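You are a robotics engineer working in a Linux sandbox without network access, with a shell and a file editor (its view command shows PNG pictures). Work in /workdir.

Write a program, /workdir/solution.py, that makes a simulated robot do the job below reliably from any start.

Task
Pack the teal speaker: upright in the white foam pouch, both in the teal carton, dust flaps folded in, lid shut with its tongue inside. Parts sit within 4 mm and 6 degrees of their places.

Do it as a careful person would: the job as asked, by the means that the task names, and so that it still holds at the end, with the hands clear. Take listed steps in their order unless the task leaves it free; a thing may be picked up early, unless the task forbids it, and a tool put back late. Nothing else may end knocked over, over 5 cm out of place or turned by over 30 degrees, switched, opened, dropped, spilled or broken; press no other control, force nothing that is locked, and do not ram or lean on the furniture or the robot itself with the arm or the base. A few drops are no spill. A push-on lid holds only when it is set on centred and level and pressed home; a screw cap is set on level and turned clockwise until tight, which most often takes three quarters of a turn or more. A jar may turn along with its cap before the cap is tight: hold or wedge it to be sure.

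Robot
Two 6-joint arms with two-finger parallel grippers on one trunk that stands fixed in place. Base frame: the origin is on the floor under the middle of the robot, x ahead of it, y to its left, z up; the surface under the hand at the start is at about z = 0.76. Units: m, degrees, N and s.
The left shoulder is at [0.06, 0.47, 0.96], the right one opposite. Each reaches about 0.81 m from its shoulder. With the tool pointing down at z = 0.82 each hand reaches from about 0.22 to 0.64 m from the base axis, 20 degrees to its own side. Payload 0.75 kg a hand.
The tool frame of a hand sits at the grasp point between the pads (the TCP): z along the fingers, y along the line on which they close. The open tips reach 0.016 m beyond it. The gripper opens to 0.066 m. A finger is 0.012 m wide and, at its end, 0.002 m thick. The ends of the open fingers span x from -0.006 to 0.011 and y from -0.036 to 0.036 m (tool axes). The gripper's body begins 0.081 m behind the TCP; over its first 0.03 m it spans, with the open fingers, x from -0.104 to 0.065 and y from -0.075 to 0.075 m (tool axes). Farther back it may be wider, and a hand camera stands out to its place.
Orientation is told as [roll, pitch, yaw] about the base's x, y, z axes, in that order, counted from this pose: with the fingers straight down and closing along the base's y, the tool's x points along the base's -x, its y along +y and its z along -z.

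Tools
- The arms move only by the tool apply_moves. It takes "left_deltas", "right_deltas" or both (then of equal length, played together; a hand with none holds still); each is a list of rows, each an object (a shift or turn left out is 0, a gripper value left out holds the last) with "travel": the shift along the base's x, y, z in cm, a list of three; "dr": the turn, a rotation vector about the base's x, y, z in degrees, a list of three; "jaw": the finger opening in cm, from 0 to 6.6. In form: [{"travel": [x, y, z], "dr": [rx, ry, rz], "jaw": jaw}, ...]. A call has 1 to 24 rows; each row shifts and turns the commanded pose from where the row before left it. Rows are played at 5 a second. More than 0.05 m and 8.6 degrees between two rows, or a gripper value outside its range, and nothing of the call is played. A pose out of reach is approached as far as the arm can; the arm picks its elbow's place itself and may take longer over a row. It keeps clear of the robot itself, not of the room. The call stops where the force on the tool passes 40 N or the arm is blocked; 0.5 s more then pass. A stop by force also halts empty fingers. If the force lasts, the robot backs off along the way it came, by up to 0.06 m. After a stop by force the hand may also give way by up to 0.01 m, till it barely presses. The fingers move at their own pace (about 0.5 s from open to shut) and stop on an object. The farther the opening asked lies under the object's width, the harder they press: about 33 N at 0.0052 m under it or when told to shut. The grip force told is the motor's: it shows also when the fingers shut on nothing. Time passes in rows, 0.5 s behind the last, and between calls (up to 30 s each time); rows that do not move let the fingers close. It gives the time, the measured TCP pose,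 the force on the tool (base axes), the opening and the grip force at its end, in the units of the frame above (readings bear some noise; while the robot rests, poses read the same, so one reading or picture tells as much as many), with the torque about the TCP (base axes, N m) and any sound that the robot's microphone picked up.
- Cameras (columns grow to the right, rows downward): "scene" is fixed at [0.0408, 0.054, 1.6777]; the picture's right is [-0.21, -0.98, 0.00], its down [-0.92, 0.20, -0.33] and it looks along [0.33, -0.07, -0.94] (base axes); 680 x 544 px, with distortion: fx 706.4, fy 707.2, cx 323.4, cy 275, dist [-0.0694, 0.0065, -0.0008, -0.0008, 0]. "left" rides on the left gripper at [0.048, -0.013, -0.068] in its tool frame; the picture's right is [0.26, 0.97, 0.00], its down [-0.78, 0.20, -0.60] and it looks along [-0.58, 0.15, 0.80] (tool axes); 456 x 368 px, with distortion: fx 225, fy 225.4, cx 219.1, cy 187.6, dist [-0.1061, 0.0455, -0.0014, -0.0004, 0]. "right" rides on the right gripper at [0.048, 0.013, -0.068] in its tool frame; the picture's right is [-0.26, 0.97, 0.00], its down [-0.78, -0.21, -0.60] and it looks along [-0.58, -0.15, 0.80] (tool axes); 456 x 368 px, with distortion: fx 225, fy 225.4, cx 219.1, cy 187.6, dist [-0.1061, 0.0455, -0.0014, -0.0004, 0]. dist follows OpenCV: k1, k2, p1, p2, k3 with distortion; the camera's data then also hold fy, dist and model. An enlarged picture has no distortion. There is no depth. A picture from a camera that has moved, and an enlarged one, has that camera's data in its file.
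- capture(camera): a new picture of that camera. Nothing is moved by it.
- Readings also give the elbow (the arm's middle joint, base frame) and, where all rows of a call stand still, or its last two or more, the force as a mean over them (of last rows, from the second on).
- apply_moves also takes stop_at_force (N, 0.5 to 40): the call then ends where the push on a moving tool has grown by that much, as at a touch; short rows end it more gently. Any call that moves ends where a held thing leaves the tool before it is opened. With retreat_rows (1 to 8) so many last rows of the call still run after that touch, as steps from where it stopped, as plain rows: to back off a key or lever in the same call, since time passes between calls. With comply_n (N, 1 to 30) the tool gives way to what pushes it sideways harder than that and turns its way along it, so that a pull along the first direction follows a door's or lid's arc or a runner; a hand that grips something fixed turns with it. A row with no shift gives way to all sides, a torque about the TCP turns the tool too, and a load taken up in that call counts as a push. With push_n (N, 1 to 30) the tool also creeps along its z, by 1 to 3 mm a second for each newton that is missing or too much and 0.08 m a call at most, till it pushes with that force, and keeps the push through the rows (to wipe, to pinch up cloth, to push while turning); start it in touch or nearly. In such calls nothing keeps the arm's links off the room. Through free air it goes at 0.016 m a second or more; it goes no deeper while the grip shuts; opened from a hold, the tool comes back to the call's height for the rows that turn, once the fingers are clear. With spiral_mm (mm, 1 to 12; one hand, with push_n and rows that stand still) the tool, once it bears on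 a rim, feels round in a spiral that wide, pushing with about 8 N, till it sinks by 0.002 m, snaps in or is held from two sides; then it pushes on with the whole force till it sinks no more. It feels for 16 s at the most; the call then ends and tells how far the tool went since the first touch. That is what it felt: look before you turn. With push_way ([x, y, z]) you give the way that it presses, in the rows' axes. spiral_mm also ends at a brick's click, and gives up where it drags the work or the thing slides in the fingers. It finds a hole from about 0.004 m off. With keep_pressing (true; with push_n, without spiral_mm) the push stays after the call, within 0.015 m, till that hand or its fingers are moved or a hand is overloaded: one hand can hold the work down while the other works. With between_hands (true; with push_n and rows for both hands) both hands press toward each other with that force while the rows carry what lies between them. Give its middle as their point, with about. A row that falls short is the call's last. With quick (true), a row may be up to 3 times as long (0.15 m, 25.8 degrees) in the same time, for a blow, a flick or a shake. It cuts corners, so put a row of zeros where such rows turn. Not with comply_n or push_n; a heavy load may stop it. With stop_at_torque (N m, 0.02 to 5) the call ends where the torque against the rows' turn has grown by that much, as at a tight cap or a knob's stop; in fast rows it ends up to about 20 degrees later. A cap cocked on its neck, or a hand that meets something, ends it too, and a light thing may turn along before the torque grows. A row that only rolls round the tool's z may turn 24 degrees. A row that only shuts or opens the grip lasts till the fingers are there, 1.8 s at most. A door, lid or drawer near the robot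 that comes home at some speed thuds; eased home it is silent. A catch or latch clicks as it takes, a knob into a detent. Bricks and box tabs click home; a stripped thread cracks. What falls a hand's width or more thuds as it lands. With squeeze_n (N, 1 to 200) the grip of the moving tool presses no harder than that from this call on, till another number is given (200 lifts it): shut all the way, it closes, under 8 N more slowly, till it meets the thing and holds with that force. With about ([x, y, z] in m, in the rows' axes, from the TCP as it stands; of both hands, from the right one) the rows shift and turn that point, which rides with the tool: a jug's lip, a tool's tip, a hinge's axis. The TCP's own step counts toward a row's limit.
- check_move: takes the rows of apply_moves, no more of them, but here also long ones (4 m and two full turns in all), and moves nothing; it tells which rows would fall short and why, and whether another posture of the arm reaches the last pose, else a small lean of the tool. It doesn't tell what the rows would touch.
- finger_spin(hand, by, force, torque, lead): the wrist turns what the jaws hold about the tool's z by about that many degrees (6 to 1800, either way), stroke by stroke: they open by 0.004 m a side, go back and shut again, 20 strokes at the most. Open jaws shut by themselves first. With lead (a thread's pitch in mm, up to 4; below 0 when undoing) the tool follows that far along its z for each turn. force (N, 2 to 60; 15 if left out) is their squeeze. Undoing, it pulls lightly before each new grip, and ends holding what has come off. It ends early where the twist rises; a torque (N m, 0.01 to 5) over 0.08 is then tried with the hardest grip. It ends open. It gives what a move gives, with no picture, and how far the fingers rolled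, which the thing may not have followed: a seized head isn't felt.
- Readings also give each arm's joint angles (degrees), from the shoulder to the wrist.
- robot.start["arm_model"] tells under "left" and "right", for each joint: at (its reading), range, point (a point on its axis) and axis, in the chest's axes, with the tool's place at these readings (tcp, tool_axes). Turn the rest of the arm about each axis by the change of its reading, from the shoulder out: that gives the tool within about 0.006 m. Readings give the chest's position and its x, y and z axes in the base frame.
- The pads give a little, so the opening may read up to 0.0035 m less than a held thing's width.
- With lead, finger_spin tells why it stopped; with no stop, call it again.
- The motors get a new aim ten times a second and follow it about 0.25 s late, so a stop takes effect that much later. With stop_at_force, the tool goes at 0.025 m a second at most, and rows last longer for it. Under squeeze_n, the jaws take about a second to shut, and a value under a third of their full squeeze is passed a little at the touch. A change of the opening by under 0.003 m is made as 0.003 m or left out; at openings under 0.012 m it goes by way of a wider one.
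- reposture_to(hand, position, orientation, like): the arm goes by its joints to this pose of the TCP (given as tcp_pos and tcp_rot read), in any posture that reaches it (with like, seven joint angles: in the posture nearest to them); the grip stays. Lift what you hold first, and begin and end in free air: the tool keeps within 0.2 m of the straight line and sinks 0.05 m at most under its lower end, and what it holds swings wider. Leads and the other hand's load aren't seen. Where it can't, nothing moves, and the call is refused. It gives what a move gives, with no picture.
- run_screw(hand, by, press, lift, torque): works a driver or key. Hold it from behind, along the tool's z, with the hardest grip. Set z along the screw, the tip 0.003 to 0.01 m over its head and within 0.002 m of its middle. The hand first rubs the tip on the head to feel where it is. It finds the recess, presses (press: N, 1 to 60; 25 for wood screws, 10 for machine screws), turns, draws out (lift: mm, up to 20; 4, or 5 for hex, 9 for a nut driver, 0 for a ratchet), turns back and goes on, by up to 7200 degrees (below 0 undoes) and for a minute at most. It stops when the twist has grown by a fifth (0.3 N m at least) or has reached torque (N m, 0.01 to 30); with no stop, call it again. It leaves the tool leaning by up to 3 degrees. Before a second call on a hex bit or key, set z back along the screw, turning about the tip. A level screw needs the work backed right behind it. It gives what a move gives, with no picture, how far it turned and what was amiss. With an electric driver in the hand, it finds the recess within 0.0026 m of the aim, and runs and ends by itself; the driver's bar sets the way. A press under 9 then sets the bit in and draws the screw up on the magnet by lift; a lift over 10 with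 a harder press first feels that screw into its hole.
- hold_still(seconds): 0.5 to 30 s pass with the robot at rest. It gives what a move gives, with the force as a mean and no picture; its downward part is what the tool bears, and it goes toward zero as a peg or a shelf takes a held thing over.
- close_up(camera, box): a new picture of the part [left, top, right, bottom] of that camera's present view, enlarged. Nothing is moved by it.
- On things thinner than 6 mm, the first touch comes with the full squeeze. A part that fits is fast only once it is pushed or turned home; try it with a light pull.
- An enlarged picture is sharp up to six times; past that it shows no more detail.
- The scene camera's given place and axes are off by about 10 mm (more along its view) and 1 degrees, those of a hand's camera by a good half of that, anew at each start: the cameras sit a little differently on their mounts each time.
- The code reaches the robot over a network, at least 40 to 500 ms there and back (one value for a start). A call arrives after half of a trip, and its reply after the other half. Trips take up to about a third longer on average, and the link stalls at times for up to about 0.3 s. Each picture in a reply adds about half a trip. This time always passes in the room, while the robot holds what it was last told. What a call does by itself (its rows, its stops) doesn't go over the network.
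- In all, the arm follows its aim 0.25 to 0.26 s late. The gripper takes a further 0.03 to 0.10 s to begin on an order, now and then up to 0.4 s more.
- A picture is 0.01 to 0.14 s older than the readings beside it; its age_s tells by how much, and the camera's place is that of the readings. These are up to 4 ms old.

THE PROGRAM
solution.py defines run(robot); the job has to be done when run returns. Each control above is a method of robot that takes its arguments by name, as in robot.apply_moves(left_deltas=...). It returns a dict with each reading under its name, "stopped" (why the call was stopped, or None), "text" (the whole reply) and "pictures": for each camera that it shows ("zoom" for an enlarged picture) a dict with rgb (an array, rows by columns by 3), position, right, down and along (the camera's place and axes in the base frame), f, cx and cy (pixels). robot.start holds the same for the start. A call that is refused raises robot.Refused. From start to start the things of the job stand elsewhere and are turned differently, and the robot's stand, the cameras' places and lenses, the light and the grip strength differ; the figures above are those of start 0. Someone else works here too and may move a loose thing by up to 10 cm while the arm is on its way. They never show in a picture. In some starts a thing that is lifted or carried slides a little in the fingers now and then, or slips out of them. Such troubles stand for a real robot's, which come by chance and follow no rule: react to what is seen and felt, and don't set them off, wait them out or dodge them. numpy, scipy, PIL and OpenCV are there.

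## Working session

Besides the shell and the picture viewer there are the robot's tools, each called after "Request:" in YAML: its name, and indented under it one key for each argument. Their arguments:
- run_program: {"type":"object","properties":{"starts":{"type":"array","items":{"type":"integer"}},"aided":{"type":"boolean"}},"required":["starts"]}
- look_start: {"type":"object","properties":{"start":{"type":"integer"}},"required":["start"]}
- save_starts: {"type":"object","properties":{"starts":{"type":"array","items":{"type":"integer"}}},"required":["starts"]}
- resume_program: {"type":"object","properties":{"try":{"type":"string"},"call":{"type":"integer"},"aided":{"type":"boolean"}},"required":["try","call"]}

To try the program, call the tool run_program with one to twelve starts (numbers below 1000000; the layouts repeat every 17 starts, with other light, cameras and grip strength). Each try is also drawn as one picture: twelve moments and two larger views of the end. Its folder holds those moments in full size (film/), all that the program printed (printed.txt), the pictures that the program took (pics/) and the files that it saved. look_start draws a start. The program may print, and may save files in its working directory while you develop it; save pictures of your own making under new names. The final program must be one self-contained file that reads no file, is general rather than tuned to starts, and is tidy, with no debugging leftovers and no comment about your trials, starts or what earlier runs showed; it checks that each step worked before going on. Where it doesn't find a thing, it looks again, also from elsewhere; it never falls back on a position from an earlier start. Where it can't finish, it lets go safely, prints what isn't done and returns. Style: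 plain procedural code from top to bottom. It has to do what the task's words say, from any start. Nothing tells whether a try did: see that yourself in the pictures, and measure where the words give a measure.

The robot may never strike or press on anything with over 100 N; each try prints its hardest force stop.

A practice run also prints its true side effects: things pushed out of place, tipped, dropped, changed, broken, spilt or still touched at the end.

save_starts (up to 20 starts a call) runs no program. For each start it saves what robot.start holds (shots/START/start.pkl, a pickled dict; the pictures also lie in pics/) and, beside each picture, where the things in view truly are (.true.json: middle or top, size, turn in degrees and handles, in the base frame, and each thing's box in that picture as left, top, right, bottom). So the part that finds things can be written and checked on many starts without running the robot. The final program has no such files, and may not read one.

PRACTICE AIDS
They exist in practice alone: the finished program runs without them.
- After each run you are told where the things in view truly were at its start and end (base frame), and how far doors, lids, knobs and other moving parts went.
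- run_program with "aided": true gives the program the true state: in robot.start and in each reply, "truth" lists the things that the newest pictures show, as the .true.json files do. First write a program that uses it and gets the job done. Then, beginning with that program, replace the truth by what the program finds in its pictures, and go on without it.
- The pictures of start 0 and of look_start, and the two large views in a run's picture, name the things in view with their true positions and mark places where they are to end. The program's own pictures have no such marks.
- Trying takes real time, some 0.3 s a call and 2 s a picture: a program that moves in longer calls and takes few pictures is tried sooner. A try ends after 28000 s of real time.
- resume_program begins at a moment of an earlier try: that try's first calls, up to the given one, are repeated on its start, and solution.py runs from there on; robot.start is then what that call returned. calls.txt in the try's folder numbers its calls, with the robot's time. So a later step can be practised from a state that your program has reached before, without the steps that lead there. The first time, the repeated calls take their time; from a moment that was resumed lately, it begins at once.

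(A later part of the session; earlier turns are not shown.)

View /tmp/a.png

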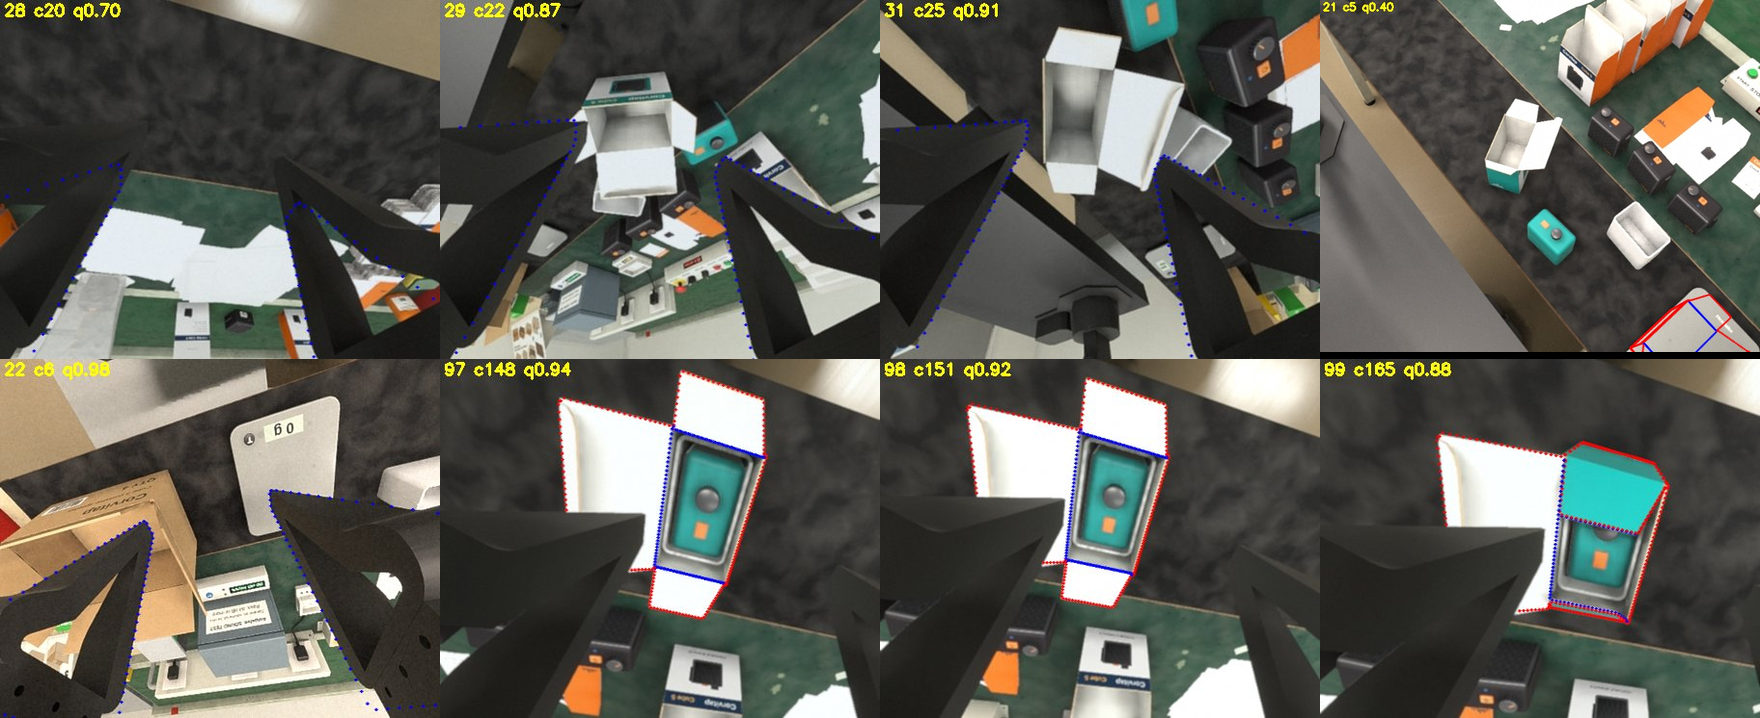

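```bash
cd /workdir; wc -l src/*.py; ls dev runs | head -100
```

```text
   87 src/a_base.py
  115 src/b_shapes.py
  218 src/c_vision.py
  197 src/d_arm.py
  244 src/e_look.py
  135 src/f_plan.py
  158 src/g_carry.py
  192 src/h_fold.py
  113 src/z_run.py
 1459 total
dev:
__pycache__
ba.py
build.sh
dbg.py
exp.py
find_test.py
fing.py
fing2.py
kin.py
lib.py
main_old.py
mock.py
mock_sol.py
mont.py
off.py
plan_test.py
probe_an.py
show.sh
sol_dbg.py
sol_fold1.py
src_old
t1.py
topview.py
vis.py

runs:
002_start0
003_start16
004_start3
005_start3
006_start0
007_start3
008_start3
009_start3
010_start1
010_start8
011_start1
011_start8
012_start1
012_start5
012_start8
013_start0
013_start1
013_start5
013_start8
014_start5
015_start5
016_start5
017_start5
018_start5
019_start5
020_start5
021_start5
022_start5
023_start5
024_start5
025_start5
026_start5
027_start5
028_start5
029_start5
030_start5
032_start0
032_start1
032_start2
032_start4
032_start5
032_start6
```

```bash
cd /workdir; cat src/a_base.py src/b_shapes.py src/c_vision.py
```

```text
"""Pack the teal speaker into the foam pouch and the teal carton, and shut the carton.

The things are found by fitting their outlines to pictures. Each hand calibrates itself
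from its own camera before it touches anything, and every step is checked by a new look.
Poses are 4x4 matrices, lengths are in metres and angles in radians.
"""
import itertools

import cv2
import numpy as np
from numpy.linalg import inv, norm
from scipy.optimize import least_squares
from scipy.spatial.transform import Rotation

DEG = np.pi / 180
TABLE = 0.76


class Trouble(Exception):
    """A step did not go as meant; the job goes on from a new look at the bench."""


# ---------------------------------------------------------------- geometry

def rx(a):
    c, s = np.cos(a), np.sin(a)
    return np.array([[1, 0, 0], [0, c, -s], [0, s, c]])


def ry(a):
    c, s = np.cos(a), np.sin(a)
    return np.array([[c, 0, s], [0, 1, 0], [-s, 0, c]])


def rz(a):
    c, s = np.cos(a), np.sin(a)
    return np.array([[c, -s, 0], [s, c, 0], [0, 0, 1]])


def frame(R=np.eye(3), p=(0, 0, 0)):
    T = np.eye(4)
    T[:3, :3], T[:3, 3] = R, p
    return T


def shift(x=0, y=0, z=0):
    return frame(p=(x, y, z))


def apply(T, points):
    return np.asarray(points) @ T[:3, :3].T + T[:3, 3]


def unit(v):
    return v / np.maximum(norm(v, axis=-1, keepdims=True), 1e-12)


def turn(vector):
    return Rotation.from_rotvec(vector).as_matrix()


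def from_six(x):
    return frame(turn(x[3:]), x[:3])


def to_six(T):
    return np.r_[T[:3, 3], Rotation.from_matrix(T[:3, :3]).as_rotvec()]


def blend(A, B, u):
    step = to_six(inv(A) @ B)
    return A @ from_six(u * step)


def yaw_of(T):
    return np.arctan2(T[1, 0] - T[0, 1], T[0, 0] + T[1, 1])


def tilt_of(T):
    return np.arccos(np.clip(T[2, 2], -1, 1))


def levelled(T, height):
    """The pose stood upright about the point at that height on its axis."""
    return frame(rz(yaw_of(T)), apply(T, [0, 0, height]) - [0, 0, height])


# ---------------------------------------------------------------- shapes
# A mesh has vertices V, triangles F, their colours C and edges E (two vertices, two
# triangles). A thing's frame lies in the middle of its foot, with x along its length.
# Its 'form' holds what can change in its shape: the carton's folds, the foam's width.

NOTHING, DARK, SHADE, TEAL, WHITE = range(5)
HEIGHT = {'speaker': 0.085, 'pouch': 0.090, 'carton': 0.117}
HALF_SIZE = {'speaker': (0.0435, 0.026), 'pouch': (0.0504, 0.031), 'carton': (0.0565, 0.035)}
FLAP_HINGE, FLAP_LENGTH = (0.0555, 0.116), 0.038
LID_HINGE, LID_LENGTH, TONGUE_LENGTH = (-0.034, 0.118), 0.0667, 0.016
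FLAPS, LID, TONGUE = (0, 1), 2, 3                    # the folds: flap at +x, flap at -x, lid, tongue
OPEN_FOLDS = np.array([132, 132, 143, 100]) * DEG
TIP = np.array([0.0036, 0, 0.016])                   # middle of the fingertips, tool axes
WIDE = 0.066
FLIPS = (np.eye(4), frame(rz(np.pi)))


def loft(loops, colours, T=np.eye(4)):
    """A closed mesh through loops of points; colours are: first cap, each band, last cap."""
    n, last = len(loops[0]), (len(loops) - 1) * len(loops[0])
    faces = [(0, i + 1, i, colours[0]) for i in range(1, n - 1)]
    faces += [(last, last + i, last + i + 1, colours[-1]) for i in range(1, n - 1)]
    for k, i in itertools.product(range(len(loops) - 1), range(n)):
        a, b = k * n + i, k * n + (i + 1) % n
        faces += [(a, b, b + n, colours[k + 1]), (a, b + n, a + n, colours[k + 1])]
    V, F, C = apply(T, np.concatenate(loops)), np.array(faces)[:, :3], np.array(faces)[:, 3]
    if np.linalg.det(V[F]).sum() < 0:
        F = F[:, ::-1]
    sides = {}
    for f, corners in enumerate(F):
        for i in range(3):
            sides.setdefault(tuple(sorted((corners[i], corners[i - 1]))), []).append(f)
    return dict(V=V, F=F, C=C, E=np.array([ends + tuple(f) for ends, f in sides.items()]))


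def join(meshes):
    nv = np.cumsum([0] + [len(m['V']) for m in meshes])
    nf = np.cumsum([0] + [len(m['F']) for m in meshes])
    return dict(V=np.concatenate([m['V'] for m in meshes]),
                C=np.concatenate([m['C'] for m in meshes]),
                F=np.concatenate([m['F'] + v for m, v in zip(meshes, nv)]),
                E=np.concatenate([m['E'] + [v, v, f, f] for m, v, f in zip(meshes, nv, nf)]))


def moved(mesh, T):
    return dict(mesh, V=apply(T, mesh['V']))


def rect(x0, x1, y0, y1):
    return [(x0, y0), (x1, y0), (x1, y1), (x0, y1)]


def rounded(a, b, r, z, n=4):
    return [(sx * (a - r) + r * np.cos(u + k * np.pi / 2), sy * (b - r) + r * np.sin(u + k * np.pi / 2), z)
            for k, (sx, sy) in enumerate([(1, 1), (-1, 1), (-1, -1), (1, -1)])
            for u in np.linspace(0, np.pi / 2, n)]


def slab(outline, z0, z1, colours, T=np.eye(4)):
    return loft([[(x, y, z) for x, y in outline] for z in (z0, z1)], colours, T)


def speaker_mesh(form=()):
    a, b, h, r = HALF_SIZE['speaker'][0], 0.0252, HEIGHT['speaker'], 0.0062
    levels = [(r - r * np.sin(u), r - r * np.cos(u)) for u in np.linspace(0.12, np.pi / 2, 4)]
    levels += [(inset, h - z) for inset, z in levels[::-1]]
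    body = loft([rounded(a - i, b - i, r - i, z) for i, z in levels], [TEAL] * 9)
    grille = loft([rounded(0.0392, 0.0378, 0.004, y, 3) for y in (0.023, 0.0268)], [DARK] * 3,
                  frame(rx(np.pi / 2), [0, 0, 0.042]))
    knob = slab([(0.0104 * np.cos(u) - 0.0121, 0.0104 * np.sin(u)) for u in np.arange(16) * np.pi / 8],
                h, 0.0953, [DARK] * 3)
    key = slab(rect(0.0098, 0.0254, -0.0058, 0.0058), h, 0.0867, [DARK] * 3)
    return join([body, grille, knob, key])


def pouch_mesh(form):
    (a, b), h, r, w = HALF_SIZE['pouch'], HEIGHT['pouch'], 0.0077, 0.0031
    return loft([rounded(a, b, r, 0), rounded(a, b, r, h), rounded(a - w, b - w, r - w, h),
                 rounded(a - w, b - w, r - w, w)], [WHITE, WHITE, WHITE, SHADE, SHADE], np.diag([1, *form, 1, 1]))


def carton_mesh(folds):
    """The carton with its flaps, lid and tongue; a lowered lid darkens what is under it."""
    (a, b), h, w, band, up = HALF_SIZE['carton'], HEIGHT['carton'], 0.0015, 0.096, rx(np.pi / 2)
    shade, teal, white = (SHADE, TEAL, WHITE) if folds[LID] > 60 * DEG else (DARK, DARK, DARK)
    flaps, body = [], [slab(rect(-a, a, -b, b), 0, w, [DARK, DARK, shade])]
    for end, fold in zip((1, -1), folds):
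        wall = frame(rz((end + 1) * np.pi / 2) @ up)
        body.append(slab(rect(-a, a, 0, band), b - w, b, [shade, SHADE, WHITE], wall))
        body.append(slab(rect(-a, a, band, h), b - w, b, [shade, SHADE, TEAL], wall))
        body.append(slab(rect(-b, b, 0, FLAP_HINGE[1]), a - w, a + 1e-5, [shade, TEAL, TEAL],
                         frame(rz(end * np.pi / 2) @ up)))
        flap = [(0, -0.033), (-end * FLAP_LENGTH, -0.0297), (-end * FLAP_LENGTH, 0.020), (0, 0.0335)]
        flaps.append(slab(flap, -w / 2, w / 2, [white, white, teal],
                          frame(ry(end * fold), [end * FLAP_HINGE[0], 0, FLAP_HINGE[1]])))
    hinge = frame(rx(folds[LID]), [0, *LID_HINGE])
    lid = slab(rect(-a, a, 0, LID_LENGTH - w / 2), -w / 2, w / 2, [white, WHITE, TEAL], hinge)
    half = [(0.0545, 0), (0.0545, TONGUE_LENGTH / 2), (0.048, TONGUE_LENGTH)]
    tongue = slab(half + [(-x, y) for x, y in half[::-1]], -w / 2, w / 2, [white, WHITE, WHITE],
                  hinge @ frame(rx(-folds[TONGUE]), [0, LID_LENGTH, 0]))
    return join([*body, *flaps, lid, tongue])


def fingers_mesh(form):
    sections = [(0.016, rect(-0.0014, 0.0086, -0.0002, 0.0016)),
                (-0.038, rect(-0.0222, 0.018, 0.0059, 0.0291)),
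                (-0.060, rect(-0.030, 0.026, 0.008, 0.032))]
    return join([loft([[(x, side * (form[0] / 2 + y), z) for x, y in outline] for z, outline in sections],
                      [DARK] * 4) for side in (1, -1)])


BUILD = {'speaker': speaker_mesh, 'pouch': pouch_mesh, 'carton': carton_mesh}
FIRST_FORM = {'speaker': np.zeros(0), 'pouch': np.ones(1), 'carton': OPEN_FOLDS}


# ---------------------------------------------------------------- vision
# Poses and meshes in this part are in the camera's frame.

def camera_of(pic):
    x = unit(np.asarray(pic['right']))
    z = unit(pic['along'] - x * (x @ pic['along']))
    return frame(np.stack([x, np.cross(z, x), z], 1), pic['position'])


def pixels(pic, P):
    z = np.maximum(P[..., 2], 1e-3)
    x, y = P[..., 0] / z, P[..., 1] / z
    if 'dist' in pic:
        k1, k2, p1, p2, k3 = pic['dist']
        r2 = np.minimum(x * x + y * y, 3)
        g = 1 + r2 * (k1 + r2 * (k2 + r2 * k3))
        x, y = (x * g + 2 * p1 * x * y + p2 * (r2 + 2 * x * x),
                y * g + p1 * (r2 + 2 * y * y) + 2 * p2 * x * y)
    return np.stack([pic['f'] * x + pic['cx'], pic.get('fy', pic['f']) * y + pic['cy']], -1)


def in_view(pic, uv, margin=4):
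    return ((uv > margin) & (uv < np.array(pic['rgb'].shape[1::-1]) - 1 - margin)).all(-1)


def channels(pic):
    """Whiteness, tealness and log brightness of a picture."""
    if 'channels' not in pic:
        rgb = cv2.GaussianBlur(pic['rgb'].astype(np.float32), (0, 0), 0.8) / 255
        teal = np.clip(rgb[..., 1:].min(2) - rgb[..., 0], 0, 1) * 1.6
        pic['channels'] = np.stack([rgb.min(2), teal, np.log(rgb.mean(2) + 0.1)], -1)
    return pic['channels']


def sample(image, uv):
    rows = np.float32(uv).reshape(-1, uv.shape[-2], 2)
    values = [cv2.remap(image, part, None, cv2.INTER_LINEAR, borderMode=cv2.BORDER_REPLICATE)
              for part in np.array_split(rows, 1 + len(rows) // 30000)]
    return np.concatenate(values).reshape(uv.shape[:-1] + image.shape[2:])


def first_hit(mesh, rays):
    """How far along each ray the mesh is met (in ray lengths), its colour there and the triangle."""
    corners = mesh['V'][mesh['F']]
    volume = np.linalg.det(corners)
    front = volume < 0
    corners = corners[front]
    a, b, c = (np.float32(rays) @ np.float32(np.cross(corners[:, i], corners[:, i - 1]).T) for i in range(3))
    nearness = np.where((a >= 0) & (b >= 0) & (c >= 0), (a + b + c) / -volume[front], 0)
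    best, face = nearness.max(1), np.flatnonzero(front)[nearness.argmax(1)]
    return 1 / np.maximum(best, 1e-6), np.where(best > 0, mesh['C'][face], NOTHING), face


def pick_rows(table, keep):
    return {key: column[keep] for key, column in table.items()}


def outline(mesh, T, others=(), step=0.003):
    """The visible edge points P of a mesh at pose T, in the mesh's own frame.

    Each lies at the share u between two vertices. The normal N points from the colour 'low' to
    the colour 'high'.
    """
    mesh = moved(mesh, T)
    V, E, C = mesh['V'], mesh['E'], mesh['C']
    front = np.linalg.det(V[mesh['F']]) < 0
    one, two = front[E[:, 2]], front[E[:, 3]]
    E = E[(one != two) | (one & two & (C[E[:, 2]] != C[E[:, 3]]))]
    start, span = V[E[:, 0]], V[E[:, 1]] - V[E[:, 0]]
    count = np.round(norm(np.cross(unit(start), span), axis=1) / step + 0.15).astype(int)
    k = np.repeat(np.arange(len(E)), count)
    u = (np.concatenate([np.arange(n) for n in count]) + 0.5) / count[k]
    P = start[k] + u[:, None] * span[k]
    N = unit(np.cross(P, span[k]))
    rays = np.concatenate([P + 0.0006 * N, P - 0.0006 * N, P])
    depth, (a, b, _), face = (column.reshape(3, -1) for column in first_hit(join([mesh, *others]), rays))
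    hidden = (1 - depth) * norm(P, axis=1)
    keep = (a != b) & (hidden[2] < 0.003) & ((hidden < 0.008) | (face < len(C))).all(0) & (P[:, 2] > 0.02)
    N = np.where((a > b)[:, None], N, -N)
    return pick_rows(dict(P=apply(inv(T), P), N=N @ T[:3, :3], high=np.maximum(a, b), low=np.minimum(a, b),
                          ends=E[k, :2], u=u[:, None]), keep)


def is_strong(edges):
    """Which edge points have a bright colour against a dark one, or teal against any."""
    high, low = edges['high'], edges['low']
    return (high == TEAL) | (low == TEAL) | ((high > DARK) & (low <= DARK))


def contrast(edges, rise):
    """The rise across each edge point in the channels that tell its two colours apart."""
    high, low = edges['high'][:, None], edges['low'][:, None]
    return np.select([high == TEAL, low == TEAL, high == DARK],
                     [rise[..., 1], rise[..., 0] - rise[..., 1], np.abs(rise[..., 2])], rise[..., 0])


def on_screen(pic, T, edges):
    P = apply(T, edges['P'])
    uv = pixels(pic, P)
    along = unit(pixels(pic, P + 1e-4 * np.cross(unit(P), edges['N'] @ T[:3, :3].T)) - uv)
    return uv, np.stack([along[:, 1], -along[:, 0]], 1)


def match_edges(pic, T, edges, reach):
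    """For each edge point, the picture's edge within reach pixels: its place, normal and weight."""
    uv, n = on_screen(pic, T, edges)
    each = np.arange(len(uv))
    s = np.arange(-int(reach) - 3.0, int(reach) + 4)
    line = uv[:, None] + s[None, :, None] * n[:, None]
    profile = sum(sample(channels(pic), line + k * (n[:, None, ::-1] * [1, -1])) for k in (-1.5, 0, 1.5)) / 3
    rise = contrast(edges, profile[:, 2:] - profile[:, :-2])
    peak = (rise[:, 1:-1] >= rise[:, 2:]) & (rise[:, 1:-1] >= rise[:, :-2])
    j = (peak * np.minimum(rise[:, 1:-1], 0.25 + 0.1 * rise[:, 1:-1]) * np.exp(-0.7 * (s[2:-2] / reach) ** 2)).argmax(1)
    a, b, c = (rise[each, j + k] for k in range(3))
    offset = s[j + 2] + np.clip(0.5 * (a - c) / np.minimum(a - 2 * b + c, -1e-6), -0.5, 0.5)
    weight = np.clip((b - 0.015) / 0.08, 0, 1) * peak[each, j] * in_view(pic, uv)
    weight *= np.where((edges['high'] == WHITE) & (edges['low'] == SHADE), 0.5, 1)
    return uv + offset[:, None] * n, n, weight


def fit(pic, build, T, form, others, spread, reach=0.008, use=None):
    """Refine a pose and a form by the picture's edges; spread tells how far each may change.

    Returns both, and the share of the visible outline that the picture bears out.
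    """
    middle = frame(p=build(form)['V'].mean(0))
    before, after, x = T @ middle, inv(middle), np.r_[np.zeros(6), form]
    start, prior = x, np.diag(np.asarray(spread) ** -2.0)
    scale = pic['f'] / norm(before[:3, 3])
    for width in np.geomspace(reach, 0.0008, 7):
        width = max(width * scale, 2.5)
        mesh = build(form)
        edges = outline(mesh, T, others)
        edges = pick_rows(edges, use(edges) if use else edges['high'] > DARK)
        if len(edges['P']) < 10:
            return T, form, 0
        goal, n, weight = match_edges(pic, T, edges, width)
        bends = np.zeros((*edges['P'].shape, len(form)))
        for k, change in enumerate(np.eye(len(form))):
            slope = ((build(form + 1e-4 * change)['V'] - mesh['V']) / 1e-4)[edges['ends']]
            bends[..., k] = slope[:, 0] + edges['u'] * (slope[:, 1] - slope[:, 0])

        def miss(x):
            P = apply(before @ from_six(x[:6]) @ after, edges['P'] + bends @ (x[6:] - form))
            return ((pixels(pic, P) - goal) * n).sum(1)

        for part in (0.6, 0.4, 0.3, 0.25):
            r = miss(x)
            J = np.stack([miss(x + 1e-5 * v) - r for v in np.eye(len(x))], 1) / 1e-5
            w = weight / (1 + (r / (part * width)) ** 2) ** 2 / (0.6 * width) ** 2
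            x = x - np.linalg.solve(J.T @ (J * w[:, None]) + prior, J.T @ (w * r) + prior @ (x - start))
        good = (np.abs(miss(x)) < max(1.5, 0.0008 * scale)) & (weight > 0.2)
        T, form = before @ from_six(x[:6]) @ after, x[6:]
    counted = in_view(pic, goal) & (True if use else is_strong(edges))
    return T, form, (good & counted).sum() / max(counted.sum(), 30)


def support(pic, mesh, T, others, shifts):
    """How well the picture shows each strong edge point in view, from -1 to 1, for each shift."""
    edges = outline(mesh, T, others, step=0.006)
    edges = pick_rows(edges, is_strong(edges))
    if len(edges['P']) < 4:
        return np.zeros((1, len(shifts)))
    across = on_screen(pic, T, edges)[1][:, None] * max(1.5, 0.0025 * pic['f'] / norm(T[:3, 3]))
    uv = pixels(pic, apply(T, edges['P'])[:, None] + shifts)
    rise = sample(channels(pic), uv + across) - sample(channels(pic), uv - across)
    return np.clip(contrast(edges, rise) / 0.25, -1, 1) * in_view(pic, uv)


def search(pic, mesh, T, shifts, yaws, others=()):
    """The best of some shifts and turns about the pose T, as (score, pose)."""
    found = []
    for yaw in yaws:
        score = support(pic, mesh, T @ frame(rz(yaw)), others, shifts @ T[:3, :3].T).mean(0)
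        found.append((score.max(), T @ frame(rz(yaw), shifts[score.argmax()])))
    return max(found, key=lambda entry: entry[0])


def search_folds(pic, T, folds, others):
    """Try all angles of each of the carton's folds in turn for the best match of teal and white."""
    rays = apply(T, [0, -0.02, HEIGHT['carton']]) + grid(0.12, 0.003) @ rz(0.3)
    rays = rays[in_view(pic, pixels(pic, rays))]
    white, teal, _ = sample(channels(pic), pixels(pic, rays)[None])[0].T
    gain = {TEAL: np.clip((teal - 0.6 * white - 0.1) / 0.1, -1, 1), WHITE: np.clip((white - 0.35) / 0.1, -1, 1)}
    behind, colour_behind, _ = first_hit(join(others), rays)

    def score(trial):
        depth, colour, _ = first_hit(moved(carton_mesh(trial), T), rays)
        colour = np.where(depth < behind, colour, colour_behind)
        return sum(gain[c][colour == c].sum() for c in gain) - 20 * min(norm(trial - folds), 0.5)

    for part in (LID, *FLAPS, TONGUE, LID):
        trials = np.tile(folds, (33, 1))
        trials[:, part] = np.linspace(0, OPEN_FOLDS[part] + 12 * DEG, len(trials))
        folds = max([folds, *trials], key=score)
    return folds


def grid(span, step, axes=2):
    line = np.arange(-span, span + step / 2, step)
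    return np.stack(np.meshgrid(line, line, line if axes == 3 else 0), -1).reshape(-1, 3)


def enlarge(robot, name, lens, points, margin=6):
    """An enlarged picture round some points, or None if they are out of the camera's view."""
    size = np.array(lens['rgb'].shape[1::-1])
    uv = pixels(lens, points)
    low, high = np.maximum(uv.min(0) - margin, 0), np.minimum(uv.max(0) + margin, size)
    if (high - low).min() < 20:
        return None
    return robot.close_up(camera=name, box=[int(v) for v in (*low, *high)])['pictures']['zoom']


def padded(mesh, pad):
    """The corners of a box round the mesh."""
    return np.array(list(itertools.product(*zip(mesh['V'].min(0) - pad, mesh['V'].max(0) + pad))))
```

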